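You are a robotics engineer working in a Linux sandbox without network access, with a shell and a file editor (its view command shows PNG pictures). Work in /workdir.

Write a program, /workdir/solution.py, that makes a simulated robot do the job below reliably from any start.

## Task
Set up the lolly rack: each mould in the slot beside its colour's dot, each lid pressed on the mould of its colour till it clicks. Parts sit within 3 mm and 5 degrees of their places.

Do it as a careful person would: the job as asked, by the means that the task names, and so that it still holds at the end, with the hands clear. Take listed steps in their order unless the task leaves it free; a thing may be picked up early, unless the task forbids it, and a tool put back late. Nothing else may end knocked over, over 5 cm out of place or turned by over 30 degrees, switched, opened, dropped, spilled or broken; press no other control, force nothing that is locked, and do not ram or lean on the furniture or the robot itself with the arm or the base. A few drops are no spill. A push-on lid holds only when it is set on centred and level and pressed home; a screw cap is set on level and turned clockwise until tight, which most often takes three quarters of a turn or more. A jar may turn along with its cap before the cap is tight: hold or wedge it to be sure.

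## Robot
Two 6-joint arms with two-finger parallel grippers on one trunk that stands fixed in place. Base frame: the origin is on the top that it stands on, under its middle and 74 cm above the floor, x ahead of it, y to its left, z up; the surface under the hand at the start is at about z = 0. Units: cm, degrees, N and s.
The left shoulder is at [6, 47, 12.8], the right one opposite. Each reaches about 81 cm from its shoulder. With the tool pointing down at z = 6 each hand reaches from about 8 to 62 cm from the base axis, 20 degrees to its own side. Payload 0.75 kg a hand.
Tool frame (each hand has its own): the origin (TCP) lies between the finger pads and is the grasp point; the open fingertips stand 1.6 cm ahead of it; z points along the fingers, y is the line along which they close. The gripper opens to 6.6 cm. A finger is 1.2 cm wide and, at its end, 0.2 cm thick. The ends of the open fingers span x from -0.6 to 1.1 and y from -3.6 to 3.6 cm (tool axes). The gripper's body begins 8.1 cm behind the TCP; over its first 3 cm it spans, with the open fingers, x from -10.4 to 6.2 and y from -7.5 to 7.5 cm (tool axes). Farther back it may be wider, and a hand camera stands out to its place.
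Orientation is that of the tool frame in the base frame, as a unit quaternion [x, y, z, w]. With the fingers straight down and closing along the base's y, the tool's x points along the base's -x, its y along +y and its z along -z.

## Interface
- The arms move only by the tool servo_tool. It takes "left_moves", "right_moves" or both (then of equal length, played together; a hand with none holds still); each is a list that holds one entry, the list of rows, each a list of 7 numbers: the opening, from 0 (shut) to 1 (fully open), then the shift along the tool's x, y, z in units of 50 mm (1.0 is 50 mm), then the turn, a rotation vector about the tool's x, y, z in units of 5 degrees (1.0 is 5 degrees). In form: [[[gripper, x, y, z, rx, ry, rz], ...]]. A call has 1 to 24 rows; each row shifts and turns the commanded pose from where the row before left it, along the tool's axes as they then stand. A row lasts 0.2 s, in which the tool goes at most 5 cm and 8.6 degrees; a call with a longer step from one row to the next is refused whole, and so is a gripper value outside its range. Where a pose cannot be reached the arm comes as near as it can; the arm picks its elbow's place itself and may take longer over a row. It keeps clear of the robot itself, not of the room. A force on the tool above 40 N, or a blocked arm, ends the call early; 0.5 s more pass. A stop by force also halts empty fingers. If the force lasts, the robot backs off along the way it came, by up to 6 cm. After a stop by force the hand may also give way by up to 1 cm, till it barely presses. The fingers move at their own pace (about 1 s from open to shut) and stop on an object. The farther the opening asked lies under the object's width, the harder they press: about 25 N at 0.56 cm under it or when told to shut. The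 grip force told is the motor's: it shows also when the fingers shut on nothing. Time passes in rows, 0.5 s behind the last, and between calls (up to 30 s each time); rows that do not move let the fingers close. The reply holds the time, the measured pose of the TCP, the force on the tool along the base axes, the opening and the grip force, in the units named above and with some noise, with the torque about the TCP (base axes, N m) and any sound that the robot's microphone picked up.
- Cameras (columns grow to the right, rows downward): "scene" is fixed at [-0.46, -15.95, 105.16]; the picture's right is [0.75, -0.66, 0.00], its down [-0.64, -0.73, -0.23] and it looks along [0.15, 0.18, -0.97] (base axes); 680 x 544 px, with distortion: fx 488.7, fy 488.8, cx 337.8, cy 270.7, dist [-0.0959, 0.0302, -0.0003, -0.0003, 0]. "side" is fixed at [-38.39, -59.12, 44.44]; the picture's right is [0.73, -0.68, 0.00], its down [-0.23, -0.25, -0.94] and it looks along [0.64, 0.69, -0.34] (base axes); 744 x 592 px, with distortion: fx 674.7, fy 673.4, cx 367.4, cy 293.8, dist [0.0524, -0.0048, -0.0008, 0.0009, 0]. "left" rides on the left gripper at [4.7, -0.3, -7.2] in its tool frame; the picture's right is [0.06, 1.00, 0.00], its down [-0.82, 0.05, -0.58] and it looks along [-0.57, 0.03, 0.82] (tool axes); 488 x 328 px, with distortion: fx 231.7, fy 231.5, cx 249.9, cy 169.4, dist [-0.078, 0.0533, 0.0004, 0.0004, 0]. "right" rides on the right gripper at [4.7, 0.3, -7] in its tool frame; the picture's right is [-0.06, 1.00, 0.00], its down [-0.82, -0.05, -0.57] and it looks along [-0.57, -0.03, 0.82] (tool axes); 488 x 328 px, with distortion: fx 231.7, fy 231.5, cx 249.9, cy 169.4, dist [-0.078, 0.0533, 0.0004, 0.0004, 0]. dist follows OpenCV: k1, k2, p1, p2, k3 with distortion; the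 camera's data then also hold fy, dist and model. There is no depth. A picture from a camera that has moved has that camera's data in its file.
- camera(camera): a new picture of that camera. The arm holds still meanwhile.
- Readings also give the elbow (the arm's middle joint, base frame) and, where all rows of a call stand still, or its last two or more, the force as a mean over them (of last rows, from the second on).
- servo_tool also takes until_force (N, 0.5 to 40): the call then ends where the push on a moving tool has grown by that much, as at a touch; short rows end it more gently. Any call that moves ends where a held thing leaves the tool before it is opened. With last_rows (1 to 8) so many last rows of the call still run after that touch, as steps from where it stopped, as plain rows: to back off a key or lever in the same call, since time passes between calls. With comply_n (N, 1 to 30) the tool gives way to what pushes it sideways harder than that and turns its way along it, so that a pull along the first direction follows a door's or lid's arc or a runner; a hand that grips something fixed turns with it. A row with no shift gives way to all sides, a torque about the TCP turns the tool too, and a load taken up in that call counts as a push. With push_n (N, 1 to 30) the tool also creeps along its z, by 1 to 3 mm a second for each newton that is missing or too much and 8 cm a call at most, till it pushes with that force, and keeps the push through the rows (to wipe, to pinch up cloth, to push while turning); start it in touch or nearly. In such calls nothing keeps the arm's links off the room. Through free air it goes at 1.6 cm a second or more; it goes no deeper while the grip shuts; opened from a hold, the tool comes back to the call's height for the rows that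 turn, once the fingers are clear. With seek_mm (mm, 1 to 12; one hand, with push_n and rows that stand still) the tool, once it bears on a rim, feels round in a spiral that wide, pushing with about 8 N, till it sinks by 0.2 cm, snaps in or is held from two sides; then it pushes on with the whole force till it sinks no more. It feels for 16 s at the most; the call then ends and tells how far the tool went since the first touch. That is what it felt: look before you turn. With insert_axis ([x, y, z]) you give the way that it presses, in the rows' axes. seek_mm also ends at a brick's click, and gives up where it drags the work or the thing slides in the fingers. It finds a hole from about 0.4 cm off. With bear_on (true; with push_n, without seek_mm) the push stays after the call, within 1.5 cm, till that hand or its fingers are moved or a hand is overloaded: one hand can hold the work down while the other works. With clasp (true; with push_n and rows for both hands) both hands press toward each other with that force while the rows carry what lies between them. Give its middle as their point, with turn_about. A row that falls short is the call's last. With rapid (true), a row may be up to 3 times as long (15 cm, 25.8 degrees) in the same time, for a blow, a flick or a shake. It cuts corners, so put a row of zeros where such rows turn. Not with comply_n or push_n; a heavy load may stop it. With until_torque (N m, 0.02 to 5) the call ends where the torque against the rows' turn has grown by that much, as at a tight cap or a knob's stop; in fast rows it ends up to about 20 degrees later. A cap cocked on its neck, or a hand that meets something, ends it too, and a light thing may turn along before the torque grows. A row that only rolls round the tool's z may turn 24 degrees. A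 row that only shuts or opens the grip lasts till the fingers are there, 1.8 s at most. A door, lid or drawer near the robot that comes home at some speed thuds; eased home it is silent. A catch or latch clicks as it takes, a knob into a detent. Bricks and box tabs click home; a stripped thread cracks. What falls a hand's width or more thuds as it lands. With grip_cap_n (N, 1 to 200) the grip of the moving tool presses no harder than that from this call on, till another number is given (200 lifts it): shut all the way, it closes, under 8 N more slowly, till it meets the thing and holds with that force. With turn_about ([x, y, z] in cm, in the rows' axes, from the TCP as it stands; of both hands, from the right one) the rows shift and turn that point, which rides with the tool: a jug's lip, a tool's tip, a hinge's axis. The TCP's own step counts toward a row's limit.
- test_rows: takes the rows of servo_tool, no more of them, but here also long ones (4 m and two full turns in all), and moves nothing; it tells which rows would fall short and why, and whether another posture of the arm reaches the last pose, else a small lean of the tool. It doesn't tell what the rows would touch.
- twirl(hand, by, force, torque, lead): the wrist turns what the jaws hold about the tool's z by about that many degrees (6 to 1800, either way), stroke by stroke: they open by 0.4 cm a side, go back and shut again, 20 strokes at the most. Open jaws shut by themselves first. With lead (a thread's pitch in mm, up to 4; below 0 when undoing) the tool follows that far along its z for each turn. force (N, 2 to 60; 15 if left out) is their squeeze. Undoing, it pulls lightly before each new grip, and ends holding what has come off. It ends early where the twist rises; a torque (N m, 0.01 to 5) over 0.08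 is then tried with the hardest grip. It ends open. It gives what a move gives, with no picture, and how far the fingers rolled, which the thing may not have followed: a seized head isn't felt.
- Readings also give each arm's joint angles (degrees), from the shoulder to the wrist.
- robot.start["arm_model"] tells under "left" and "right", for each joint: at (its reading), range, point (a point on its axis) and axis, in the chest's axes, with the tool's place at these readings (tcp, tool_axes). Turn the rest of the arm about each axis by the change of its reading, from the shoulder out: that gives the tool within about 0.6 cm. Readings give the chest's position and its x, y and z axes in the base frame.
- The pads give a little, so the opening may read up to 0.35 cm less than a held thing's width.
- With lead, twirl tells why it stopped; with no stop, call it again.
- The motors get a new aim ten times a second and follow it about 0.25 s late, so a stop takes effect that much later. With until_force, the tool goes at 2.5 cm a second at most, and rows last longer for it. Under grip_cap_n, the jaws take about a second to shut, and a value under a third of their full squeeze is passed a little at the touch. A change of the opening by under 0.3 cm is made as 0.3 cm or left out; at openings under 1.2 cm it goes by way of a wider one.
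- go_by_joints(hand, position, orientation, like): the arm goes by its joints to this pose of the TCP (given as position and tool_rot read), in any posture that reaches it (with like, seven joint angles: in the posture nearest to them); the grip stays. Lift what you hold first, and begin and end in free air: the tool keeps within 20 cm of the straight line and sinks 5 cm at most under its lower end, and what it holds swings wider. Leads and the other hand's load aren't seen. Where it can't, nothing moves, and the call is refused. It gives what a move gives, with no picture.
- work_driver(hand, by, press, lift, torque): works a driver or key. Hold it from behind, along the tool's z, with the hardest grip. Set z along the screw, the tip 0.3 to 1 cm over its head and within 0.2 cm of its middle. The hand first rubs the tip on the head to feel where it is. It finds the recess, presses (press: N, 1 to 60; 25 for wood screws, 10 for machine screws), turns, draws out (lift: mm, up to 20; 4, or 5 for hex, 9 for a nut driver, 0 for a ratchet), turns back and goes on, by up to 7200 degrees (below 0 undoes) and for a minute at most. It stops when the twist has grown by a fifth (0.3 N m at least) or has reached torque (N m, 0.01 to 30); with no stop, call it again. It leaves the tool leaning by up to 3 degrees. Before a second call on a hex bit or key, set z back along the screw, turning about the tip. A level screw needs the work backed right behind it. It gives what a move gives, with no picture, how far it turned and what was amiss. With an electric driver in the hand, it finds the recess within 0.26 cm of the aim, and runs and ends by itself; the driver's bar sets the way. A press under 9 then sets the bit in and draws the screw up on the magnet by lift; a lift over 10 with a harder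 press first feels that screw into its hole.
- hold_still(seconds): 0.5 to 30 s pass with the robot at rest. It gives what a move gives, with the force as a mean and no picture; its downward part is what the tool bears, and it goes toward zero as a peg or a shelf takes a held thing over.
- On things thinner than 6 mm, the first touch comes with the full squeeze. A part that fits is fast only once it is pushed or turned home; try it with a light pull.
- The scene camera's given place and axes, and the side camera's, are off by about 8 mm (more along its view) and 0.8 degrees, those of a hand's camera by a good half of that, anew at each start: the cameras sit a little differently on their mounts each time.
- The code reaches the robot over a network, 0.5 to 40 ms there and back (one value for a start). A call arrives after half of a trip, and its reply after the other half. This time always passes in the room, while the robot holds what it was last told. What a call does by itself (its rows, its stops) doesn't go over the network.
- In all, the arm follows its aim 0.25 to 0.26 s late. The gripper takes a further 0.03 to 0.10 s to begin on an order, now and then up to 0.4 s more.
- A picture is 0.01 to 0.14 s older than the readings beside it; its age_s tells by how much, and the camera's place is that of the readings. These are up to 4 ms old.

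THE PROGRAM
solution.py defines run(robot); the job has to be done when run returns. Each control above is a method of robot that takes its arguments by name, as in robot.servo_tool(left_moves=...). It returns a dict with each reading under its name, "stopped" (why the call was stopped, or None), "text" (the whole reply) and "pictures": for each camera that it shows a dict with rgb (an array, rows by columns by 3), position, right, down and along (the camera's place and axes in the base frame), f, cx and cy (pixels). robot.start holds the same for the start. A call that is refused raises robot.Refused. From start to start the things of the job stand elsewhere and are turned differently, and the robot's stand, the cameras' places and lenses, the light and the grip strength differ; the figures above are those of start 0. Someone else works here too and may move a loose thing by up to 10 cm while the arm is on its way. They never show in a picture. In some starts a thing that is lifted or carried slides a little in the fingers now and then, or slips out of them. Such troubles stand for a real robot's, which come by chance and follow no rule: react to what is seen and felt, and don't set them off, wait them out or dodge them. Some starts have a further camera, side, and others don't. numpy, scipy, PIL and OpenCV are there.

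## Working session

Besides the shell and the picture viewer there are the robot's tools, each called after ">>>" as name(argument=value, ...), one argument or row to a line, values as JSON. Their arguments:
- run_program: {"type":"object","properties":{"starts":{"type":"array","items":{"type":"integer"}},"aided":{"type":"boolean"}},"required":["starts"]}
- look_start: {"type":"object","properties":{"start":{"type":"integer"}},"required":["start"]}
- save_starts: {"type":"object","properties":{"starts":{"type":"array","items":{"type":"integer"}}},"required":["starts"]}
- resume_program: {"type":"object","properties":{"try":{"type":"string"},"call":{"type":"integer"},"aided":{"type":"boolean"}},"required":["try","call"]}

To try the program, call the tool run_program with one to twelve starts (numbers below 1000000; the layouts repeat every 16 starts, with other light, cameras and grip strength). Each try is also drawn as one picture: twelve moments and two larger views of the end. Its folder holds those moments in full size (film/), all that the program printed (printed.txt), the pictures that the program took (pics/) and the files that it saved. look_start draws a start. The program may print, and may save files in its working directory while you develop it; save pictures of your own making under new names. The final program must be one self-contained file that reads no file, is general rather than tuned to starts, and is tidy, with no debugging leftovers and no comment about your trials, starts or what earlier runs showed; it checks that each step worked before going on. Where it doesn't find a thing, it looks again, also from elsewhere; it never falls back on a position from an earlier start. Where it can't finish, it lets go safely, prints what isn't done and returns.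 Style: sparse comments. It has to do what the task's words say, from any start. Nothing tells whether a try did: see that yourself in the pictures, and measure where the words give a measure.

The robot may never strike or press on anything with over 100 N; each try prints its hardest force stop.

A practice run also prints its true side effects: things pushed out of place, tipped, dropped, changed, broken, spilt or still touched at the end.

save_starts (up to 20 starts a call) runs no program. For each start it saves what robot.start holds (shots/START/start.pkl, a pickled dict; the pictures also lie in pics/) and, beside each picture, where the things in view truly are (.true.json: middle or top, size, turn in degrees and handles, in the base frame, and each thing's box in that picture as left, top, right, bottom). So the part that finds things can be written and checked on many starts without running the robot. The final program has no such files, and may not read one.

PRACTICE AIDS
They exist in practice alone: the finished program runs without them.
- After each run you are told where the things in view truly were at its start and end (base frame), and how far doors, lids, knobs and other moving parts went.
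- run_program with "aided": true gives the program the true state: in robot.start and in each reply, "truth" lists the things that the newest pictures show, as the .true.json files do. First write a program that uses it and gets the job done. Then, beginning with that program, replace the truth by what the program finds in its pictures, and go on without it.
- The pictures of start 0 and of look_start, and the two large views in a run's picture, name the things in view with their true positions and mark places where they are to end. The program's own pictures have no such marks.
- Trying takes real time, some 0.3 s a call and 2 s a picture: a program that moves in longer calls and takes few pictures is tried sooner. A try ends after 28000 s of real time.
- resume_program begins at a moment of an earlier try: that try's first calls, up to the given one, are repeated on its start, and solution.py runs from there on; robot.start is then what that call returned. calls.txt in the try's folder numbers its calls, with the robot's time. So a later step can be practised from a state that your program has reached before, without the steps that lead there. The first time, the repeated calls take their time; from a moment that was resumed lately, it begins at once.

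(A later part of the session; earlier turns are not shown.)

```bash
cd /workdir; cat src/vision.py src/calib.py
```

```text
from kin import *


# Pictures and the fitting of shapes to them.

TINTS = {"red": (0, 11, 17, 0.30, 0.50), "yellow": (47, 9, 13, 0.36, 0.56), "green": (132, 24, 36, 0.18, 0.36),
         "blue": (222, 14, 24, 0.25, 0.45), "wood": (27, 8, 12, 0.2, 0.32)}


def sample(image, uv, outside=None):
    uv = np.asarray(uv, np.float32)
    border = {"borderMode": cv2.BORDER_REPLICATE} if outside is None else {"borderValue": outside}
    if uv.ndim == 2:
        return sample(image, uv[None], outside)[0] if len(uv) else np.zeros(0)
    return cv2.remap(image, uv[..., 0], uv[..., 1], cv2.INTER_LINEAR, **border)


def fill(mask, outlines, grow=0):
    """Paints the convex hulls of sets of pixels."""
    for uv in outlines:
        hull = cv2.convexHull(np.rint(np.clip(uv, -3000, 3000) * 4).astype(np.int32))
        cv2.fillConvexPoly(mask, hull, 1, shift=2)
        if grow:
            cv2.polylines(mask, [hull], True, 1, 2 * grow, shift=2)
    return mask


class View:
    """A white-balanced picture with its camera's lens and pose, and the boxes that may block the sight."""

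    def __init__(self, name, data):
        self.name = name
        rgb = np.asarray(data["rgb"])[:, :, :3].astype(np.float32)
        self.size = np.array(rgb.shape[1::-1])
        some = rgb[::4, ::4].reshape(-1, 3)
        grey = some[(some.max(1) > 45) & (some.max(1) < 245) & (np.ptp(some, axis=1) < 0.3 * some.max(1))]
        if len(grey) > 200:
            rgb /= np.median(grey / grey.mean(1, keepdims=True), axis=0) ** np.float32(0.7)
        self.rgb = rgb
        self.hue, self.saturation, self.value = cv2.split(cv2.cvtColor(cv2.GaussianBlur(rgb, (0, 0), 0.6), cv2.COLOR_RGB2HSV))
        self.light, self.white = np.log(self.value + 5), np.log(rgb.min(2) + 60)
        self.tints = {}
        self.f = np.array([data["f"], data.get("fy", data["f"])], float)
        self.c = np.array([data["cx"], data["cy"]], float)
        self.dist = np.array(data.get("dist", np.zeros(5)), float)
        u, _, vt = np.linalg.svd(np.array([data["right"], data["down"], data["along"]], float).T)
        self.T = self.given = pose(u @ vt, data["position"])
        self.blockers = TABLE

    @property
    def eye(self):
        return self.T[:3, 3]

    def tint(self, colour, faint=False):
        """How surely each pixel has that colour, from 0 to 1; with faint, a pale sheen of it counts too."""
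        if colour not in self.tints:
            hue, near, far, pale, full = TINTS[colour]
            alike = ramp(np.abs((self.hue - hue + 180) % 360 - 180), far, near)
            sure = alike * ramp(self.saturation, pale, full) * ramp(self.saturation * self.value, 6, 13)
            self.tints[colour] = sure, 0.6 * sure + 0.4 * alike * ramp(self.saturation * self.value / (self.value + 15), 0.02, 0.16)
        return self.tints[colour][faint]

    def local(self, pts):
        return (pts - self.eye) @ self.T[:3, :3]

    def scale(self, point):
        """Pixels per cm there."""
        return self.f[0] / max(self.local(point)[2], 3)

    def project(self, pts):
        cam = self.local(pts)
        n = cam[..., :2] / np.maximum(cam[..., 2:], 0.3)
        x, y = n[..., 0], n[..., 1]
        k1, k2, p1, p2, k3 = self.dist
        r2 = np.minimum(x * x + y * y, 1.9)
        bent = n * (1 + r2 * (k1 + r2 * (k2 + r2 * k3)))[..., None]
        bent[..., 0] += 2 * p1 * x * y + p2 * (r2 + 2 * x * x)
        bent[..., 1] += 2 * p2 * x * y + p1 * (r2 + 2 * y * y)
        return bent * self.f + self.c

    def ray(self, uv):
        K = np.array([[self.f[0], 0, self.c[0]], [0, self.f[1], self.c[1]], [0, 0, 1]])
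        return unit(self.T[:3, :3] @ np.append(cv2.undistortPoints(np.array([[uv]], float), K, self.dist), 1))

    def on_plane(self, uv, z):
        d = self.ray(uv)
        return self.eye + d * (z - self.eye[2]) / min(d[2], -1e-3)

    def within(self, uv, border=3):
        return ((uv > border) & (uv < self.size - 1 - border)).all(-1)

    def shows(self, pts):
        return self.within(self.project(pts)) & (self.local(pts)[:, 2] > 1) & ~hidden(self.eye, pts, self.blockers)

    def mask(self, pieces, grow=0):
        ahead = [p for p in pieces if self.local(p)[:, 2].max() > 0.5]
        return fill(np.zeros(self.size[::-1], np.uint8), [self.project(p) for p in ahead], grow) > 0


def along_loop(view, loop, spacing):
    """Points along a closed line in space, their pixels and outward normals in the picture."""
    uv = view.project(loop)
    step = np.roll(uv, -1, 0) - uv
    length = np.minimum(norm(step), 600) + 1e-9
    ends = np.cumsum(length)
    s = np.arange(spacing / 2, ends[-1], spacing)
    i = np.searchsorted(ends, s)
    t = 1 - (ends[i] - s) / length[i]
    far = np.maximum(view.local(loop)[:, 2], 0.3)
    t = t * far[i] / (t * far[i] + (1 - t) * np.roll(far, -1)[i])
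    pts = loop[i] + t[:, None] * (np.roll(loop, -1, 0) - loop)[i]
    sense = np.sign(np.sum(uv[:, 0] * step[:, 1] - uv[:, 1] * step[:, 0]))
    return pts, view.project(pts), sense * unit(step[i, ::-1] * (1, -1))


def inside(polygon, uv):
    edge, to = np.roll(polygon, -1, 0) - polygon, uv[:, None] - polygon
    side = edge[:, 0] * to[..., 1] - edge[:, 1] * to[..., 0]
    return (side >= 0).all(1) | (side <= 0).all(1)


def outline(view, pieces, spacing):
    """Points on the silhouette of a union of convex pieces."""
    loops = [p[cv2.convexHull(view.project(p).astype(np.float32), returnPoints=False)[:, 0]] for p in pieces]
    hulls = [view.project(loop) for loop in loops]
    found = []
    for k, loop in enumerate(loops):
        pts, uv, normals = along_loop(view, loop, spacing)
        keep = np.ones(len(pts), bool)
        for hull in hulls[:k] + hulls[k + 1:]:
            keep &= ~inside(hull, uv + 2 * normals)
        found.append((pts[keep], uv[keep], normals[keep]))
    return [np.vstack(column) for column in zip(*found)]


def find_edges(view, image, pts, uv, normals, reach, least):
    """Looks along each normal for where the image falls. Gives the points that have such an edge, the normals,
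    the edges' distances in pixels, their weights, and how many points were looked at."""
    keep = view.shows(pts) & view.within(uv, reach / 2 + 3)
    pts, uv, normals = pts[keep], uv[keep], normals[keep]
    if not len(pts):
        return pts, normals, np.zeros(0), np.zeros(0), 0
    t = np.arange(-reach - 3, reach + 3.1, 0.5)
    across = uv[:, None] + t[None, :, None] * normals[:, None]
    total = np.cumsum(sample(image, across), axis=1)
    k = np.arange(6, len(t) - 6)
    fall = (total[:, k - 1] - total[:, k - 5] - total[:, k + 4] + total[:, k]) / 4
    best = np.argmax(fall * (1 - 0.35 * np.abs(t[k]) / reach), axis=1)
    rows = np.arange(len(pts))
    strength, best = fall[rows, best], best + 6
    near = sample(view.rgb, across)[rows[:, None], best[:, None] + np.arange(-5, 6)]
    change = near[:, 0] + near[:, 1] - near[:, -1] - near[:, -2]
    slope = np.maximum(np.einsum("ijk,ik->ij", near[:, :-2] - near[:, 2:], change), 0) ** 2
    distance = t[best] + slope @ np.arange(-2, 2.1, 0.5) / (slope.sum(1) + 1e-6)
    good = strength > least
    return pts[good], normals[good], distance[good], np.minimum(strength[good] / (2.5 * least), 1), len(pts)


def rack_lines(view, T):
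    """The rack top's edges with the normals pointing away from the white."""
    circle = ring(DOT_RADIUS, DOT_RADIUS, 0, DOT_RADIUS)
    loops = [(ring(10.5, 6.5, 0), 1, 1.0)]
    for sx, sy in QUADRANTS:
        loops += [(ring(*SLOT_HALF, 0) + (sx * SLOT[0], sy * SLOT[1], 0), -1, 1.0),
                  (circle + (sx * DOT[0], sy * DOT[1], 0), -1, 0.6)]
    spacing = np.clip(0.5 * view.scale(T[:3, 3]), 2.5, 8)
    found = []
    for loop, sense, share in loops:
        pts, uv, normals = along_loop(view, apply(T, loop), spacing * share)
        found.append((pts, uv, normals * sense))
    return [np.vstack(column) for column in zip(*found)]


def edges_of(view, shape, colour, T, reach):
    if shape is RACK:
        return find_edges(view, view.white, *rack_lines(view, T), reach, 0.05)
    if shape is LEAFLET:
        return find_edges(view, view.white, *along_loop(view, apply(T, PAGE), 6), reach, 0.15)
    spacing = np.clip((0.6 if shape is HOLDER else 0.25) * view.scale(T[:3, 3]), 2, 8 if shape is HOLDER else 5)
    found = [find_edges(view, view.tint(colour, reach <= 5), *outline(view, shape.at(T), spacing), reach, 0.1)]
    if shape is MOULD and spacing > 2.5 and reach <= 5 and between(T[:3, 2], view.eye - T[:3, 3]) < 60:
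        pts, uv, normals = along_loop(view, apply(T, MOUTH), spacing)
        found.append(find_edges(view, view.light, pts, uv, -normals, reach, 0.12))
        pts, uv, normals = along_loop(view, apply(T, MOULD_FLOOR), spacing)
        keep = inside(view.project(apply(T, MOUTH)), uv + (reach + 2) * normals)
        found.append(find_edges(view, view.light, pts[keep], uv[keep], -normals[keep], reach, 0.1))
    return [np.concatenate(column) for column in list(zip(*found))[:4]] + [sum(f[4] for f in found)]


class Fit:
    """Moves the pose T till the edges of its shape lie on those in the pictures. Holds the pose, what the
    pictures alone tell about it, and how many of its edges were found."""

    def __init__(self, views, shape, colour, T, prior, reaches=(10, 7, 5, 3, 2, 2), expected=None):
        expected, pull = T if expected is None else expected, np.linalg.inv(prior)
        for reach in reaches:
            rows, misses, weights, looked = [], [], [], 0
            for view in views:
                pts, normals, distance, weight, count = edges_of(view, shape, colour, T, reach)
                uv = view.project(pts)
                slope = np.stack([((view.project(pts + 0.01 * e) - uv) * normals).sum(1) / 0.01 for e in (X, Y, Z)], 1)
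                rows.append(np.hstack([slope, np.cross(pts - T[:3, 3], slope)]))
                misses.append(distance)
                weights.append(weight * min(1.0, 40 / max(len(pts), 1)))
                looked += count
            J, miss, weight = np.vstack(rows), np.concatenate(misses), np.concatenate(weights)
            step, back = np.zeros(6), offset(T, expected)
            for scale in (reach, reach / 2, reach / 4, reach / 4):
                w = weight / (1 + ((miss - J @ step) / scale) ** 2) / 0.5 ** 2
                self.information = J.T @ (J * w[:, None])
                step = np.linalg.solve(self.information + pull, J.T @ (w * miss) + pull @ back)
            T = nudged(T, step)
        self.T, self.matched = T, int((np.abs(miss - J @ step) < 1.0).sum())
        self.share = self.matched / max(looked, 1)


def slid(view, shape, colour, T, most):
    """T moved across the view, by up to so many cm, to where its lines best meet edges."""
    if shape is RACK:
        (pts, uv, normals), image, cap = rack_lines(view, T), view.white, 0.4
    else:
        (pts, uv, normals), image, cap = outline(view, shape.at(T), 3.0), view.tint(colour), 1.0
    scale = view.scale(T[:3, 3])
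    pixels = min(most * scale, 70)
    stride = max(1.5, pixels / 14)
    steps = np.arange(-pixels, pixels + 0.1, stride)
    shifts = np.stack(np.meshgrid(steps, steps), -1).reshape(-1, 2)
    keep = np.flatnonzero(view.shows(pts))
    keep = keep[::1 + len(keep) // 160]
    if len(keep) < 8:
        return T
    at, n = uv[keep] + shifts[:, None], normals[keep] * max(2.0, stride)
    score = (np.clip(sample(image, at - n) - sample(image, at + n), -cap / 2, cap) * view.within(at)).sum(1)
    return shifted(T, view.T[:3, :2] @ shifts[np.argmax(score * (1 - 0.15 * norm(shifts) / pixels))] / scale)


def reaches(view, T, within):
    """How far to look for edges in the rounds of a fit, in pixels, when the pose is known to within so many cm."""
    first = np.clip(within * view.scale(T[:3, 3]), 3, 16)
    return [int(r) for r in np.geomspace(first, 2, 6).round()]
from vision import *


class Calibration:
    """A Kalman filter over what the readings leave out: each arm's joint offsets and sag, each camera's
    mount, and the place of the rack, which serves as the target."""

    JOINTS = np.radians([0.6, 1.0, 1.2, 2.2, 2.5, 2.2, 1.0, 1.0, 0.8])
    MOUNT = np.r_[[0.3] * 3, np.radians([0.3] * 3)]
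    SCENE = np.r_[0.6, 0.6, 1.0, np.radians([0.6] * 3)]
    FIRST = {"left": 0, "right": 15, "scene": 30}
    TARGET = slice(36, 39)

    def __init__(self, start):
        self.arms = {h: Kinematics(start, h) for h in HANDS}
        self.mounts = {h: inv(tool_pose(start, h)) @ View(h, start["pictures"][h]).given for h in HANDS}
        self.x = np.zeros(39)
        self.P = np.diag(np.r_[self.JOINTS, self.MOUNT, self.JOINTS, self.MOUNT, self.SCENE, 1, 1, 1] ** 2)

    def rack(self, x=None):
        x, y, yaw = (self.x if x is None else x)[self.TARGET]
        return flat(x, y, math.degrees(yaw), RACK_TOP)

    def set_rack(self, T, within):
        self.x[self.TARGET] = T[0, 3], T[1, 3], math.radians(yaw_of(T))
        self.P[self.TARGET, :] = self.P[:, self.TARGET] = 0
        self.P[self.TARGET, self.TARGET] = np.diag([within, within, within / 15]) ** 2

    def let_rack_drift(self, by):
        self.P[self.TARGET, self.TARGET] += np.diag([by, by, by / 10]) ** 2

    def slack(self, hand, q, x):
        """True less read joint angles."""
        own = x[self.FIRST[hand]:][:9]
        return np.degrees(own[:6] + self.arms[hand].load(q) * (0, own[6], own[7], own[8], own[8], 0))

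    def true(self, hand, read, x=None):
        q = self.arms[hand].joints(read)
        return self.arms[hand].forward(q + self.slack(hand, q, self.x if x is None else x))

    def reading(self, hand, q):
        """The joint readings at which the arm truly has the posture q."""
        return q - self.slack(hand, q, self.x)

    def mount(self, hand, x=None):
        return nudged(self.mounts[hand], (self.x if x is None else x)[self.FIRST[hand] + 9:][:6])

    def camera(self, view, x=None):
        x = self.x if x is None else x
        if view.name == "scene":
            return nudged(view.given, x[30:36])
        return self.true(view.name, view.given @ inv(self.mounts[view.name]), x) @ self.mount(view.name, x)

    def expect(self, view):
        """Where the rack should appear in the view, the slopes of that pose, and its covariance."""
        def predict(x):
            return view.T @ inv(self.camera(view, x)) @ self.rack(x)
        H, now, first = np.zeros((6, len(self.x))), predict(self.x), self.FIRST[view.name]
        for i in [*range(first, first + (6 if view.name == "scene" else 15)), 36, 37, 38]:
            H[:, i] = offset(now, predict(self.x + 1e-4 * np.eye(len(self.x))[i])) / 1e-4
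        return now, H, H @ self.P @ H.T

    def see_rack(self, view, found):
        """Takes in a fit of the rack, unless it is too far from what is believed."""
        expected, H, S = self.expect(view)
        S = S + np.linalg.inv(found.information + np.linalg.inv(spread(5, 20))) + spread(0.1, 0.2)
        miss = offset(expected, found.T)
        if miss @ np.linalg.solve(S, miss) > 30:
            return False
        K = self.P @ H.T @ np.linalg.inv(S)
        self.x, self.P = self.x + K @ miss, self.P - K @ S @ K.T
        return True
```

```bash
cd /workdir; cat src/arm.py src/world.py
```

```text
from calib import *


class Link:
    """Calls the robot and keeps the reply to the latest move."""

    def __init__(self, robot):
        self.robot, self.reply = robot, robot.start

    def call(self, name, **arguments):
        try:
            reply = getattr(self.robot, name)(**arguments)
        except self.robot.Refused as refusal:
            raise Trouble("%s was refused: %s" % (name, refusal)) from None
        self.reply = self.reply if name == "camera" else reply
        return reply


class Arm:
    """Moves one arm in terms of its true posture, making up for the sag and the friction of its joints."""

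    GIVE = np.array([0.15, 0.17, 0.15, 0.45, 0.48, 0.5]) / 100  # degrees for each N cm on a joint

    def __init__(self, link, calibration, hand):
        self.link, self.calibration, self.hand = link, calibration, hand
        self.kin = calibration.arms[hand]
        self.command, self.synced = tool_pose(self.reply, hand), False
        self.opening = self.width
        self.part = self.grasp = self.grip = None
        self.heard, self.calibrated = "", False
        # For each joint, command less reading = lag . (direction, direction * load, load, 1).
        self.lag = np.array([(0.2, 0, 0, 0), (0.5, 0.55, -1.1, 0), (0.35, 0.15, -0.4, 0),
                             (0.25, 0, 0, 0), (0.33, 0, 0, 0), (0.35, 0, 0, 0)], float)
        self.doubt = np.array([np.diag([0.15, s, 2 * s, 0.15]) ** 2 for s in (0.01, 0.2, 0.15, 0.2, 0.2, 0.01)])
        self.trim = np.zeros(6)

    @property
    def reply(self):
        return self.link.reply

    @property
    def width(self):
        return self.reply[self.hand + "_grip_width"]

    @property
    def force(self):
        return np.array(self.reply.get(self.hand + "_mean force", self.reply[self.hand + "_ft_force"]))

    @property
    def T(self):
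        return self.calibration.true(self.hand, tool_pose(self.reply, self.hand))

    @property
    def q(self):
        return self.kin.joints(self.T)

    def terms(self, q, direction):
        load = self.kin.load(q)
        return np.stack([direction, direction * np.abs(load), load, np.ones(6)], 1)

    def aim(self, q, direction, bent=0.0):
        """The commanded pose that brings the arm to the true posture q, its joints turning in these directions."""
        q = self.calibration.reading(self.hand, q)
        return self.kin.forward(q + (self.lag * self.terms(q, direction)).sum(1) + self.trim + bent)

    def learn(self, direction, moved):
        read = self.kin.joints(tool_pose(self.reply, self.hand))
        terms, seen = self.terms(read, direction), self.kin.joints(self.command) - read
        for j in np.flatnonzero(moved & (np.abs(seen) < 4)):
            gain = self.doubt[j] @ terms[j] / (terms[j] @ self.doubt[j] @ terms[j] + 0.2 ** 2)
            self.lag[j] += gain * (seen[j] - self.lag[j] @ terms[j])
            self.doubt[j] -= 0.9 * np.outer(gain, terms[j] @ self.doubt[j])

    def play(self, poses):
        """Sends commanded poses as rows."""
        steps = [self.command]
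        for T in poses:
            far, turned = gap(steps[-1], T)
            steps += list(line(steps[-1], T, max(1, math.ceil(max(far / 4.8, turned / 8.3)))))
        for first in range(1, len(steps), 24):
            rows = []
            for T in steps[first:first + 24]:
                step = inv(self.command) @ T
                rows.append([min(1.0, max(0.0, self.opening / WIDEST)), *map(float, step[:3, 3] / 5),
                             *map(float, np.degrees(rotvec(step[:3, :3])) / 5)])
                self.command = T
            self.link.call("servo_tool", **{self.hand + "_moves": [rows]})
            self.heard += "".join(row for row in self.reply["text"].splitlines() if row.startswith("heard"))
            if self.reply["stopped"]:
                self.trim = np.zeros(6)
                self.command, self.synced = self.aim(self.q, np.zeros(6)), False
                raise Trouble("the %s arm was stopped: %s" % (self.hand, self.reply["stopped"]))

    def sync(self):
        """After a stop the robot's own command is unknown; an absolute move to where the hand is restores it."""
        if self.synced:
            return
        T = self.aim(self.q, np.zeros(6))
        try:
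            self.link.call("go_by_joints", hand=self.hand, position=T[:3, 3].tolist(), like=self.reply[self.hand + "_joint angles"],
                           orientation=Rotation.from_matrix(T[:3, :3]).as_quat().tolist())
        except Trouble:
            return
        self.command, self.synced = T, not self.reply["stopped"]

    def follow(self, path, pace=3.5, halt=True):
        """Goes through true postures, straight in the joints between them, by at most pace cm a row."""
        points, directions, last = [], [], self.q
        for q in path:
            far, turned = gap(self.kin.forward(last), self.kin.forward(q))
            count = max(1, math.ceil(max(far / pace, turned / (2 * pace), np.abs(q - last).max() / (2 * pace + 1))))
            rest = halt and q is not path[-1]
            points += [last + (q - last) * (i + 1) / count for i in range(count)] + [q] * rest
            directions += [np.clip((q - last) / count / 0.12, -1, 1)] * (count + rest)
            last = q
        self.trim = np.zeros(6)
        self.play([self.aim(q, d) for q, d in zip(points, directions)])
        if self.synced and len(points) > 4:
            steady = np.abs(np.sum(directions[-4:], 0)) > 3.9
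            self.learn(directions[-1], steady & (np.abs(points[-1] - points[-5]) > 1.5))

    def straight(self, T, pace=1.0):
        far, turned = gap(self.T, T)
        path = self.kin.joints(line(self.T, T, max(1, math.ceil(max(far / pace, turned / (3 * pace))))))
        if self.kin.room(path).min() < -1 or np.abs(np.diff([self.q, *path], axis=0)).max() > 40:
            raise Trouble("the %s arm cannot go straight there" % self.hand)
        self.follow(list(path), 2 * pace, halt=False)

    def settle(self, T, within=0.08, tries=5, along=Z):
        """Nudges the joints till the tool is at T; an error along the given direction counts less."""
        q = self.kin.joints(T)
        for left in range(tries, -1, -1):
            d = offset(T, self.T)
            d[:3] -= 0.5 * along * (d[:3] @ along)
            if not left or (norm(d[:3]) < within and norm(d[3:]) < 0.06 * within + 0.002):
                return norm(d[:3])
            miss = q - self.q
            if left < tries:
                self.trim = np.clip(self.trim + 0.6 * miss, -1.2, 1.2)
            pulse = self.aim(q, np.where(np.abs(miss) > 0.06, np.sign(miss), 0))
            self.play([pulse, pulse, self.aim(q, np.zeros(6))])

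    def lean(self, T, point, newtons):
        """Holds the tool at T while that point of it pushes down with about this force."""
        q = self.kin.joints(T)
        bent = self.GIVE * self.kin.levers(q, point, -newtons * Z)
        self.play([self.aim(q, np.zeros(6), bent)] * 4)

    def set_jaws(self, opening):
        if abs(opening - self.opening) > 0.15:
            self.opening = opening
            self.play([self.command])
        return self.width

    def hold(self, part, grip):
        """Notes that the part sits at this pose in the tool frame, and which grasp is nearest to that."""
        def unlike(grasp):
            far, turned = gap(grasp.T, inv(grip))
            return far + turned / 10
        self.part, self.grip, self.grasp, part.arm = part, grip, min(GRASPS[part.shape], key=unlike), self

    def let_go(self):
        if self.part.arm is self:
            self.part.arm = None
        self.part = self.grasp = self.grip = None
from arm import *


class Thing:
    def __init__(self, shape, colour=None):
        self.shape, self.colour = shape, colour
        self.T = self.arm = None
        self.home = False
        self.setbacks = self.unseen = 0

    def __str__(self):
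        return "%s %s" % (self.colour, self.shape.name)

    @property
    def middle(self):
        return apply(self.T, self.shape.middle)

    @property
    def boxes(self):
        return placed(self.T, self.shape.boxes)


class World:
    """Where the arms and the things are believed to be."""

    def __init__(self, robot):
        self.link, self.calibration = Link(robot), Calibration(robot.start)
        self.arms = {h: Arm(self.link, self.calibration, h) for h in HANDS}
        self.rack, self.holder, self.leaflet = Thing(RACK), Thing(HOLDER, "wood"), Thing(LEAFLET)
        self.moulds, self.lids = ({c: Thing(shape, c) for c in COLOURS} for shape in (MOULD, LID))
        self.parts = [*self.moulds.values(), *self.lids.values()]
        self.dots = {}

    def seat(self, colour, rack=None):
        sx, sy = self.dots[colour]
        return (self.rack.T if rack is None else rack) @ pose(p=(sx * SLOT[0], sy * SLOT[1], COLLAR))

    def twin(self, part):
        return (self.lids if part.shape is MOULD else self.moulds)[part.colour]

    def things(self):
        """All whose place is known; what is held or home moves with its hand or the rack."""
        for part in self.parts:
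            if part.arm:
                part.T = part.arm.T @ part.arm.grip
            elif part.home:
                part.T = self.seat(part.colour)
        return [t for t in (self.rack, self.holder, self.leaflet, *self.parts) if t.T is not None]

    def hand_boxes(self, arm, without=()):
        """The boxes of a hand and its load, in the tool frame."""
        if arm.part and arm.part not in without:
            return np.vstack([gripper(arm.width), placed(arm.grip, arm.part.shape.boxes)])
        return gripper(arm.width)

    def arm_boxes(self, arm, q, hand):
        upper, fore, tool, _ = arm.kin.frames(q)
        return np.concatenate([placed(upper, UPPER_ARM), placed(fore, FOREARM), placed(tool, hand)], -3)

    def boxes(self, without=(), arms=()):
        """What stands about, and these arms as they are now."""
        return np.vstack([TABLE, TRUNK, *(t.boxes for t in self.things() if t not in without and not t.arm),
                          *(self.arm_boxes(arm, arm.q, self.hand_boxes(arm, without)) for arm in arms)])

    def gauge(self, arm, hand, around, most=4.0):
        """A function that tells how far the arm, with these boxes for its hand, keeps clear in given postures."""
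        bases = np.vstack([a.kin.base for a in self.arms.values()])

        def free(q):
            boxes = self.arm_boxes(arm, q, hand)
            least = np.minimum(clearance(boxes, around, most), clearance(boxes[..., 2:, :, :], bases, most))
            camera = boxes[..., 2 + 2 * len(FINGER) + 2, :, :].reshape(-1, 4, 4)
            own = [separation(camera, boxes[..., k, :, :].reshape(-1, 4, 4)).reshape(least.shape) for k in (0, 1)]
            return np.minimum(least, 2 * np.minimum(*own))
        return free
```

```bash
cd /workdir; cat src/plan.py src/find.py
```

```text
from world import *

LEVERS = np.radians([55, 60, 45, 20, 28, 12])  # about how far the hand goes for a degree of each joint
HOVER = {MOULD: MOULD_HEIGHT - COLLAR + 1.4, LID: STICK_END + 1.2}
HANDOVER, SET_DOWN = 3.0, 3.2


class Planner:
    """Finds free paths, places to look from, and the grasps and changes of grasp that bring a part home."""

    def __init__(self, world):
        self.world = world
        self.random = np.random.default_rng(1)
        air = pose(Rotation.random(5000, 2).as_matrix(), self.random.uniform((16, -24, 17), (42, 24, 30), (5000, 3)))
        spots = np.array([flat(*v) for v in self.random.uniform((12, -36, 0), (46, 36, 360), (2500, 3))])
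        flips = np.tile([np.eye(4), HALF_TURN], (len(spots) // 2, 1, 1))
        self.places = {(shape, in_air): air if in_air else spots @ RESTS[shape][0][0] @ flips
                       for shape in (MOULD, LID) for in_air in (0, 1)}
        self.tables = {}

    def route(self, arm, goal, margin, without=()):
        """Postures that lead to the goal and keep the margin, but near an end that has less; or None."""
        world, kin = self.world, arm.kin
        free = world.gauge(arm, world.hand_boxes(arm), world.boxes(without, [world.arms[OTHER[arm.hand]]]), margin + 0.5)
        ends = np.array([arm.q, goal])
        tools, spare, room = kin.forward(ends), free(ends), min(3, kin.room(ends).min() - 0.5)

        def fine(qs):
            far, turned = gap(kin.forward(qs)[:, None], tools)
            needed = np.minimum(margin, (spare - 0.2 + 0.3 * np.maximum(far + turned / 6 - 4, 0)).min(1))
            return (free(qs) >= needed) & (kin.room(qs) > room)

        middle = line(*tools, 2)[0]
        near = [backed(T, d) for T in tools for d in (4, 9)] + [shifted(T, d * Z) for T in (*tools, middle) for d in (3, 6, 10, 16)]
        scattered = ends[0] + self.random.uniform(-0.1, 1.1, (150, 6)) * (ends[1] - ends[0]) \
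            + self.random.normal(0, 1, (150, 6)) * (14, 14, 16, 20, 20, 20) - (0, 10, 0, 0, 0, 0)
        nodes = np.clip(np.vstack([kin.joints(np.array(near)), scattered]), kin.limits[:, 0] + 7, kin.limits[:, 1] - 7)
        nodes = np.vstack([ends, nodes[fine(nodes)][:70]])
        length = np.abs(nodes[:, None] - nodes) @ LEVERS
        heap, paths = [(0.0, 0.0, 0, ())], {}
        for _ in range(300):
            while heap and heap[0][2] in paths:
                heapq.heappop(heap)
            if not heap:
                break
            _, cost, node, before = heapq.heappop(heap)
            if before and not fine(np.linspace(nodes[before[-1]], nodes[node], 2 + int(length[before[-1], node] / 2))).all():
                continue
            paths[node] = before + (node,)
            if node == 1:
                return [nodes[i] for i in paths[1][1:]]
            for after, step in enumerate(length[node] + 8):
                heapq.heappush(heap, (cost + step + 1.3 * length[after, 1], cost + step, after, paths[node]))
        return None

    def sights(self, arm, target, distance, axes, margin, angle=21.0):
        """Of tool poses with these axes, those from which the camera sees the target clearly, and their strains."""
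        spot = self.world.calibration.mount(arm.hand)[:3, 3] + distance * turn(Y, -angle)[:, 2]
        poses = pose(axes, target - axes @ spot)
        strain = arm.kin.strain(poses)
        around = self.world.boxes(arms=[self.world.arms[OTHER[arm.hand]]])
        ok = np.isfinite(strain)
        if ok.any():
            ok[ok] = self.world.gauge(arm, gripper(WIDEST), around, margin + 0.5)(arm.kin.joints(poses[ok])) >= margin
        return poses[ok], strain[ok]

    def vantage(self, arm, part, distance, like, margin):
        """A tool pose, turned little from the given one, for a look at a thing."""
        turns = unit(self.random.normal(size=(160, 3))) * np.radians(np.linspace(0, 75, 160))[:, None]
        poses, strain = self.sights(arm, part.middle, distance, Rotation.from_rotvec(turns).as_matrix() @ like[:3, :3], margin)
        if not len(poses):
            return None
        eyes = (poses @ self.world.calibration.mount(arm.hand))[:, :3, 3]
        around, points = self.world.boxes([part], [self.world.arms[OTHER[arm.hand]]]), apply(part.T, part.shape.points[::5])
        blocked = np.array([hidden(eye, points, around).mean() for eye in eyes])
        return poses[np.argmin(gap(poses, like)[1] / 8 + strain + 8 * blocked)]

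    def effort(self, arm, poses):
        """The strain of going straight through tool poses that lie along the first axis."""
        jump = np.abs(np.diff(arm.kin.joints(poses), axis=0)).max((0, -1))
        return np.where(jump < 45, arm.kin.strain(poses).mean(0) + ramp(poses[0, ..., 2, 2], -0.6, 0.4) ** 2 * 2, np.inf)

    def squeeze(self, arm, hand, poses, around, least=0.12):
        """A cost for tight places along tool poses, infinite for too tight ones."""
        spare = self.world.gauge(arm, hand, around, 1.5)(arm.kin.joints(poses)).min()
        return 2.5 * ramp(spare, 1.2, 0) ** 2 if spare > least else math.inf

    def lift_needed(self, part):
        fixtures = [t for t in (self.world.rack, self.world.holder) if t.T is not None]
        tops = [t.T[2, 3] for t in fixtures if clearance(part.boxes, t.boxes) < (0.5 if part.T[2, 2] > 0.8 else -0.5)]
        return max([2.5] + [top + 1 - apply(part.T, part.shape.vertices)[:, 2].min() for top in tops])

    def pick_cost(self, arm, part, grasp, around, lift):
        """The cost of picking a part up, and by how much to lean the grasp about a lying stick for that."""
        options = [(math.inf, 0)]
        for roll in (0, -13, 13, -25, 25) if part.shape is LID and not grasp.head and abs(part.T[2, 2]) < 0.6 else (0,):
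            way = part.T @ flat(0, 0, roll) @ grasp.way_in
            if way[0, 2, 2] > -0.4 or min(options)[0] < abs(roll) / 12:
                continue
            up = np.array([shifted(way[0], d * lift * Z) for d in (0.5, 1)])
            cost = self.effort(arm, np.vstack([way[::-1], up])) + 0.8 * (between(way[0, :3, 2], -Z) / 45) ** 2
            if cost < math.inf:
                cost += self.squeeze(arm, gripper(grasp.opening), way, around)
            if cost < math.inf:
                options.append((cost + abs(roll) / 12 + 0.3 * self.squeeze(arm, gripper(grasp.width), up, around), roll))
        return min(options)

    def fit_cost(self, arm, part, grasp):
        """The cost of bringing a part home from this grasp, and whether to give it a half turn for that."""
        tilt = between(grasp.T[:3, 2], -Z)
        if not grasp.head or tilt > 50:
            return math.inf, False
        options = []
        for flipped in (False, True):
            T = self.world.seat(part.colour) @ (HALF_TURN if flipped else np.eye(4)) @ grasp.T
            way = np.array([shifted(T, d * Z) for d in (0.6 if part.shape is MOULD else 0.1, 4, HOVER[part.shape] + 0.5)])
            cost = self.effort(arm, way) + (tilt / 18) ** 2 + 0.3 * (grasp.across and part.shape is LID)
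            if cost < math.inf:
                cost += self.squeeze(arm, gripper(grasp.opening), way, self.world.boxes([part, self.world.twin(part)]))
            options.append((cost, flipped))
        return min(options)

    def holds(self, shape):
        return [(arm, grasp) for arm in self.world.arms.values() for grasp in GRASPS[shape]]

    def reach(self, arm, shape, grasp, in_air):
        """The effort of taking or leaving a part with this grasp at each of the places for a change of grasp."""
        T = self.places[shape, in_air] @ grasp.T
        cost = T[:, 2, 3] / 30 if in_air else np.where(T[:, 2, 2] < -0.6, 2 + 2 * T[:, 2, 2], np.inf)
        if not in_air and clearance(placed(T[:2], gripper(grasp.opening)), TABLE).max() < 0.15:
            cost += np.inf
        ok = np.isfinite(cost) & (norm(T[:, :3, 3] - arm.kin.hand * T[:, :3, 2] - arm.kin.shoulder) < arm.kin.upper + arm.kin.fore)
        cost[~ok] = np.inf
        cost[ok] += self.effort(arm, np.array([T[ok], backed(T[ok], 9) if in_air else shifted(T[ok], 9 * Z)]))
        return cost

    def changes(self, shape):
        """For changes of grasp by way of the table and from hand to hand: each hold's efforts at the places,
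        and the least cost between any two holds where nothing is in the way."""
        if shape not in self.tables:
            holds, grasps = self.holds(shape), GRASPS[shape]
            efforts = [np.array([self.reach(arm, shape, g, in_air) for arm, g in holds], np.float32) for in_air in (False, True)]
            least = np.array([[(E[:, row < np.inf] + row[row < np.inf]).min(1, initial=np.inf) for row in E] for E in efforts])
            apart = np.zeros((len(grasps), len(grasps)), bool)
            for i, g in enumerate(grasps):
                others = [j for j, h in enumerate(grasps) if h.head != g.head]
                apart[i, others] = clearance(np.array([grasps[j].sweep for j in others]), g.sweep[0], 1.2).min(1) > 1.0
            least[1][np.kron(1 - np.eye(2), apart & apart.T) == 0] = np.inf
            self.tables[shape] = efforts, least
        return self.tables[shape]

    def change(self, part, first, second, in_air):
        """The cost and the part's pose for a change from one hold to another, with all that stands about."""
        world, shape = self.world, part.shape
        (giver, held), (taker, grasp) = (self.holds(shape)[i] for i in (first, second))
        costs = self.changes(shape)[0][in_air][[first, second]].sum(0)
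        order = np.argsort(costs)[:80]
        order = order[np.isfinite(costs[order])]
        places, around = self.places[shape, in_air][order], world.boxes([part])
        ok = clearance(placed(places, shape.boxes), around[1:], 6) >= 5
        for arm, g in ((giver, held), (taker, grasp)):
            if ok.any():
                T = places[ok] @ g.T
                q = arm.kin.joints(np.array([T, backed(T, 9 if in_air else 4)]))
                ok[ok] = (world.gauge(arm, gripper(g.opening), around[0 if in_air else 1:])(q).min(0) >= 3) \
                    & (clearance(placed(T, gripper(g.opening)), TABLE) > 0.15)
        for i in np.flatnonzero(ok)[:5]:
            giving = world.arm_boxes(giver, giver.kin.joints(places[i] @ held.T), gripper(held.opening))
            taking = taker.kin.joints(np.array([backed(places[i] @ grasp.T, d) for d in (0, 9)]))
            if not in_air or world.gauge(taker, gripper(grasp.opening), giving)(taking).min() > 0.9:
                return costs[order[i]], places[i]
        return math.inf, None

    def plan(self, part, taker=None):
        """The cheapest steps that bring the part home, each as (kind, arm, grasp, detail); or None."""
        holds = self.holds(part.shape)
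        fits = [self.fit_cost(arm, part, g) for arm, g in holds]
        if part.arm:
            picks = [(0 if hold == (part.arm, part.arm.grasp) else math.inf, 0) for hold in holds]
        else:
            around, lift = self.world.boxes([part]), self.lift_needed(part)
            picks = [self.pick_cost(arm, part, g, around, lift) if taker in (None, arm) else (math.inf, 0) for arm, g in holds]
        first, last = (np.array([cost for cost, _ in options]) for options in (picks, fits))
        fees = np.array([SET_DOWN + 4 * (part.shape is LID), HANDOVER])
        costs, places = self.changes(part.shape)[1] + fees[:, None, None], {}
        for _ in range(400):
            edges, to_go = costs.min(0), last
            for _ in range(4):
                to_go = np.minimum(last, (edges + to_go).min(1))
            i = int(np.argmin(first + to_go))
            if first[i] + to_go[i] == math.inf:
                break
            steps = [] if part.arm else [("pick", *holds[i], picks[i][1])]
            while last[i] > to_go[i]:
                j = int(np.argmin(edges[i] + to_go))
                key = int(np.argmin(costs[:, i, j])), i, j
                if key not in places:
                    cost, places[key] = self.change(part, i, j, key[0])
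                    costs[key] = cost + fees[key[0]]
                    break
                steps.append((("set down", "hand over")[key[0]], *holds[j], places[key]))
                i = j
            else:
                return steps + [("fit", *holds[i], fits[i][1])]
        return None
from plan import *


def probes(loop, spacing, depth):
    """Pairs of points along a flat closed line, so deep inside and outside of it."""
    normal = unit(np.cross(loop[1] - loop[0], loop[2] - loop[1]))
    pairs = []
    for a, b in zip(loop, np.roll(loop, -1, 0)):
        count, inward = max(1, round(norm(b - a) / spacing)), depth * np.cross(normal, unit(b - a))
        pairs += [(p + inward, p - inward) for p in a + np.outer(np.arange(0.5, count) / count, b - a)]
    return np.array(pairs)


def sweep(view, image, pairs, cap, centre, half, step, yaws):
    """The place and heading at which the image best falls from the first to the second point of all pairs."""
    pad = math.ceil(norm(pairs[..., :2]).max() / step) + 1
    xs, ys = (c + step * np.arange(-round(h / step) - pad, round(h / step) + pad + 1) for c, h in zip(centre, half))
    heights, maps = np.round(pairs[..., 2], 1), {}
    for z in np.unique(heights):
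        pts = np.stack(np.meshgrid(xs, ys, z, indexing="ij"), -1)[:, :, 0]
        uv = view.project(pts)
        maps[z] = np.where(view.within(uv) & (view.local(pts)[..., 2] > 1), sample(image, uv), np.nan)
    rows, columns, best = len(xs) - 2 * pad, len(ys) - 2 * pad, (-math.inf, None)
    for yaw in yaws:
        score = np.zeros((rows, columns), np.float32)
        for cells, zs in zip(np.rint(pairs @ turn(Z, yaw).T / step).astype(int) + pad, heights):
            high, low = (maps[z][i:i + rows, j:j + columns] for (i, j, _), z in zip(cells, zs))
            score += cv2.patchNaNs(np.clip(high - low, -cap / 2, cap), 0)
        i, j = np.unravel_index(np.argmax(score), score.shape)
        if score[i, j] > best[0]:
            best = score[i, j], flat(xs[i + pad], ys[j + pad], yaw)
    return best[1], best[0] / (cap * len(pairs))


SLOTS = [ring(*SLOT_HALF, RACK_TOP) + (sx * SLOT[0], sy * SLOT[1], 0) for sx, sy in QUADRANTS]
SPOTS = [ring(DOT_RADIUS, DOT_RADIUS, RACK_TOP) + (sx * DOT[0], sy * DOT[1], 0) for sx, sy in QUADRANTS]
PROBES = {RACK: np.vstack([probes(ring(10.5, 6.5, RACK_TOP), 2.6, 0.5)] + [probes(loop, 2.4, 0.5)[:, ::-1] for loop in SLOTS]
                          + [probes(loop, 2, 0.55)[:, ::-1] for loop in SPOTS]),
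          HOLDER: np.vstack([probes(ring(11.8, 4, z), 2.2, 0.8) for z in (0, HOLDER_TOP)]),
          LEAFLET: probes(PAGE, 4, 0.9)}
WORK_AREA = (30, 0), (28, 62)
SEEN = 0.55


class Finder:
    """Finds the things in pictures and keeps the world up to date."""

    def __init__(self, world):
        self.world = world

    def look(self, name):
        view = View(name, self.world.link.call("camera", camera=name)["pictures"][name])
        view.T = self.world.calibration.camera(view)
        return view

    def screen(self, view, *things):
        """Tells the view what may hide these things."""
        view.blockers = np.delete(self.world.boxes(things, self.world.arms.values()), np.s_[1:1 + len(TRUNK)], 0)

    def search_fixture(self, view, thing):
        """Searches the table for the rack, the holder or the leaflet."""
        if thing.shape is LEAFLET:
            T, score = sweep(view, view.white, PROBES[LEAFLET], 0.5, (52, 0), (20, 40), 1.0, range(-36, 37, 3))
        elif thing.shape is RACK:
            T, score = sweep(view, view.white, PROBES[RACK], 0.35, (27, 0), (22, 36), 0.5, range(0, 180, 4))
        else:
            T, score = sweep(view, view.tint("wood"), PROBES[HOLDER], 1.0, *WORK_AREA, 0.8, range(0, 180, 6))
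        T = shifted(T, -thing.shape.vertices[:, 2].min() * Z)
        self.screen(view, thing, *(p for p in self.world.parts if p.home))
        fit = Fit([view], thing.shape, thing.colour, T, spread((1, 1, 0.05), (0.1, 0.1, 4)), reaches(view, T, 1.0))
        return fit.T if score > 0.17 and fit.share > 0.3 else None

    def see_fixture(self, view, thing, within):
        """Corrects the place of the holder or the leaflet; tells whether it is about where it was."""
        self.screen(view, thing)
        fit = Fit([view], thing.shape, thing.colour, thing.T, spread((within, within, 0.1), (0.3, 0.3, 2 * within)),
                  reaches(view, pose(p=thing.middle), 2 * within))
        if fit.share > 0.45 and fit.matched > 15:
            thing.T = fit.T
        return thing.T is fit.T

    def see_rack(self, view):
        """Fits the rack where it is expected and calibrates by it; tells whether that worked."""
        world, calibration = self.world, self.world.calibration
        T, _, doubt = calibration.expect(view)
        world.rack.T, doubt = T, doubt + spread(0.2, 0.4)
        self.screen(view, world.rack)
        within = math.sqrt(doubt.diagonal()[:3].max())
        world.rack.T = slid(view, RACK, None, T, 3 * within + 0.5)
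        self.screen(view, world.rack)
        fit = Fit([view], RACK, None, world.rack.T, doubt, reaches(view, T, 0.4 + 0.3 * within), T)
        if fit.share < 0.55 or fit.matched < 25 or not calibration.see_rack(view, fit):
            world.rack.T = calibration.rack()
            return False
        seen, view.T = inv(view.T) @ fit.T, calibration.camera(view)
        world.rack.T = view.T @ seen
        return True

    def find_rack(self, view):
        """Looks for the rack where it was, and failing that everywhere."""
        world = self.world
        if world.rack.T is not None and self.see_rack(view):
            return True
        T = self.search_fixture(view, world.rack)
        if T is None:
            return False
        if world.rack.T is not None and gap(T, world.rack.T)[1] > 90:
            T = T @ HALF_TURN
        world.dots = self.read_dots(view, T) or world.dots
        world.calibration.set_rack(T, 3.0)
        return self.see_rack(view)

    def read_dots(self, view, T):
        """Which colour lies in which quadrant of the rack at T, if the picture leaves no doubt."""
        pts = [apply(T, ring(0.3, 0.3, 0) + (sx * DOT[0], sy * DOT[1], 0)) for sx, sy in QUADRANTS]
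        seen = np.array([[sample(view.tint(c), view.project(p), 0).mean() for p in pts] for c in COLOURS])
        scores = sorted((seen[range(4), order].sum(), order) for order in itertools.permutations(range(4)))
        if scores[-1][0] - scores[-2][0] > 0.6:
            return {c: QUADRANTS[k] for c, k in zip(COLOURS, scores[-1][1])}
        return None

    def blobs(self, view, part):
        """Labels the patches of the part's colour, less what its dot and a twin of known place account for."""
        world, twin = self.world, self.world.twin(part)
        mask = view.tint(part.colour) > 0.5
        if world.dots and world.rack.T is not None:
            sx, sy = world.dots[part.colour]
            mask &= ~view.mask([apply(world.rack.T, ring(1.2, 1.2, 0, 1.2) + (sx * DOT[0], sy * DOT[1], 0))])
        if twin.T is not None:
            mask &= ~view.mask(twin.shape.at(twin.T), 2)
        joined = cv2.dilate(cv2.morphologyEx(mask.astype(np.uint8), cv2.MORPH_OPEN, np.ones((2, 2))), np.ones((5, 5)))
        return cv2.connectedComponents(joined)[1] * mask

    def quality(self, view, part, fit, labels):
        """From 0 to 1, how well the fitted part explains the picture."""
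        pts = apply(fit.T, part.shape.points)
        shown = view.shows(pts)
        if shown.mean() < 0.12 or fit.matched < 6:
            return 0.0
        covered = sample(view.tint(part.colour, True), view.project(pts[shown])).mean()
        own = view.mask(part.shape.at(fit.T), 2)
        patches = np.isin(labels, np.setdiff1d(labels[view.mask(part.shape.at(fit.T))], 0))
        explained = ((patches & own).sum() + 10) / (patches.sum() + 10)
        return float(covered * explained ** 2 * fit.share ** 0.5 * (0.7 + 0.3 * shown.mean()))

    def plausible(self, shape, T, support):
        """Whether a part could rest there."""
        for fixture in (self.world.rack, self.world.holder, self.world.leaflet):
            if fixture.T is None:
                if fixture.shape is support:
                    return False
            elif fixture.shape is support:
                if (np.abs(apply(inv(fixture.T), T[:3, 3]))[:2] > fixture.shape.boxes[0, 3, :2] + (support is HOLDER) * 2.5 - 1).any():
                    return False
            elif clearance(placed(T, shape.boxes), fixture.boxes) < -1.5:
                return False
        return (np.abs(T[:2, 3] - WORK_AREA[0]) < np.add(WORK_AREA[1], 10)).all()

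    def guesses(self, view, shape, patch):
        """Resting poses whose silhouettes best overlap a patch, the best first."""
        centre = np.argwhere(patch).mean(0)[::-1]
        zoom = min(1.0, 4.5 / view.scale(view.on_plane(centre, 4)))
        side, slack = 90, 12
        target = cv2.warpAffine(cv2.blur(patch.astype(np.float32), (round(1 / zoom),) * 2),
                                np.c_[zoom * np.eye(2), side / 2 + slack - zoom * centre], (side + 2 * slack,) * 2)
        found = []
        for rest, support, likelihood in RESTS[shape]:
            height, options = apply(rest, shape.middle)[2], []
            for yaw in range(0, 180 if abs(rest[2, 2]) > 0.9 else 360, 15):
                T = flat(0, 0, yaw) @ rest
                T = shifted(T, view.on_plane(centre, height) - apply(T, shape.middle))
                model = fill(np.zeros((side, side), np.float32), [(view.project(p) - centre) * zoom + side / 2 for p in shape.at(T)])
                _, overlap, _, at = cv2.minMaxLoc(cv2.matchTemplate(target, model, cv2.TM_CCORR))
                T = shifted(T, view.on_plane(centre + np.subtract(at, slack) / zoom, height) - view.on_plane(centre, height))
                options.append((likelihood * overlap / (model.sum() + target.sum() - overlap + 1e-6), yaw, T, support, likelihood))
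            options.sort(key=lambda option: -option[0])
            unlike = [o for o in options if abs((o[1] - options[0][1] + 180) % 360 - 180) > 40]
            found += [o for o in (options[0], unlike[0]) if self.plausible(shape, o[2], o[3])]
        return [o[2:] for o in sorted(found, key=lambda option: -option[0]) if o[0] > 0.2]

    def candidates(self, view, part, near=None):
        """For each patch of its colour, the best fit of the part and its quality."""
        self.screen(view, part)
        labels, leaflet, found = self.blobs(view, part), self.world.leaflet, []
        page = view.mask([] if leaflet.T is None else [apply(leaflet.T, PAGE)])
        for label in np.argsort(-np.bincount(labels.ravel()))[:40]:
            patch = labels == label
            if not label or not patch.any():
                continue
            place = view.on_plane(np.argwhere(patch).mean(0)[::-1], 4)
            if not 1.5 < patch.sum() / view.scale(place) ** 2 < 130 or page[patch].mean() > (0.85 if near is None else 0.98) \
                    or (near is not None and norm(place - near) > 18):
                continue
            options = []
            for T, support, likelihood in self.guesses(view, part.shape, patch)[:4]:
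                fit = Fit([view], part.shape, part.colour, T, spread((1, 1, 0.25), (3, 3, 12)), reaches(view, T, 0.8))
                if self.plausible(part.shape, fit.T, support):
                    options.append((likelihood * self.quality(view, part, fit, labels), label, fit.T))
            found += sorted(options, key=lambda option: -option[0])[:1]
        return sorted(found, key=lambda option: -option[0])

    def follow(self, view, part, prior, within, starts=None):
        """The quality and the pose of the best fit of a part that has moved by so many cm at most."""
        self.screen(view, part)
        labels, options = self.blobs(view, part), []
        for T in starts or [part.T]:
            T = slid(view, part.shape, part.colour, T, within) if within else T
            fit = Fit([view], part.shape, part.colour, T, prior, reaches(view, T, 0.5), part.T)
            options.append((self.quality(view, part, fit, labels), fit.T))
        return max(options, key=lambda option: option[0])

    def locate(self, view, part):
        """Finds a loose part in a close picture, also if it has been moved; gives the quality."""
        options = [(quality, T) for quality, _, T in self.candidates(view, part, None if part.T is None else part.middle)]
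        if part.T is not None:
            options.append(self.follow(view, part, spread((1, 1, 0.25), (3, 3, 8)), 2.5))
        quality, T = max(options, key=lambda option: option[0], default=(0, None))
        if quality > 0.3:
            kept, part.T = part.T, T
            freer = self.follow(view, part, spread((1, 1, 0.6), 12), 0)
            quality, T = freer if freer[0] > quality + 0.06 else (quality, T)
            part.T = T if quality > SEEN else kept
        return quality

    def refresh_around(self, view, part):
        """Corrects the places of the part's neighbours."""
        world = self.world
        for thing in world.things():
            if thing is part or thing.arm or thing.home or clearance(thing.boxes, part.boxes, 12) >= 12:
                continue
            if thing in (world.holder, world.leaflet):
                self.see_fixture(view, thing, 0.5)
            elif thing is world.rack:
                self.see_rack(view)
            else:
                quality, T = self.follow(view, thing, spread((0.7, 0.7, 0.2), (2, 2, 5)), 1.5)
                thing.T = T if quality > SEEN else thing.T

    def see_held(self, view, arm):
        """Measures how the part sits in the fingers, where it can only slide and pivot between the pads."""
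        part, tool = arm.part, arm.T
        part.T = tool @ arm.grip
        pad = apply(tool, PAD * X + 0.5 * Z)
        axes = tool[:3, :3], part.T[:3, 3] - pad
        quality, T = self.follow(view, part, spread((0.2, 0.2, 0.2), (1.2, 2.5, 1.2), *axes), 0)
        if quality < 0.8:
            starts = [pose(p=pad) @ pose(turn(tool[:3, 1], angle)) @ shifted(part.T, slide * tool[:3, 2] - pad)
                      for angle in (0, -12, 12, -25, 25, -42, 42, -65, 65, -90, 90) for slide in (0, 0.8)]
            loose = self.follow(view, part, spread((1.0, 0.25, 1.0), (2.5, 40, 2.5), *axes), 1.0, starts)
            quality, T = loose if loose[0] > quality + 0.05 else (quality, T)
        if quality > 0.4:
            arm.hold(part, inv(tool) @ T)
        return quality

    def covers(self, view, part):
        """How much of what should be seen of a part has its colour; None if too little can be seen."""
        self.screen(view, part)
        pts = apply(part.T, part.shape.points)
        pts = pts[view.shows(pts)]
        return sample(view.tint(part.colour), view.project(pts)).mean() if len(pts) > 5 else None

    def survey(self):
        """Brings all places up to date from the scene camera."""
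        world, view = self.world, self.look("scene")
        self.find_rack(view)
        for thing in (world.leaflet, world.holder):
            if thing.T is None or not self.see_fixture(view, thing, 0.5):
                T = self.search_fixture(view, thing)
                thing.T = thing.T if T is None else T
        for colour in COLOURS:
            self.survey_colour(view, [p for p in (world.moulds[colour], world.lids[colour]) if not p.arm and not p.home])
        return view

    def survey_colour(self, view, parts):
        """Shares the patches of one colour out between its loose parts."""
        before = {part: part.T for part in parts}
        for part in parts:
            part.T = None
        while parts:
            options = [(quality, T, part) for part in parts for quality, _, T in self.candidates(view, part)]
            for part in parts:
                if before[part] is not None:
                    part.T = before[part]
                    quality, T = self.follow(view, part, spread((0.7, 0.7, 0.1), (1, 1, 3)), 1.5)
                    options.append((quality + 0.15 * (quality > 0.2), T, part))
                    part.T = None
            quality, T, part = max(options, key=lambda option: option[0], default=(0, None, None))
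            if quality < 0.25:
                break
            part.T = T
            parts.remove(part)
```

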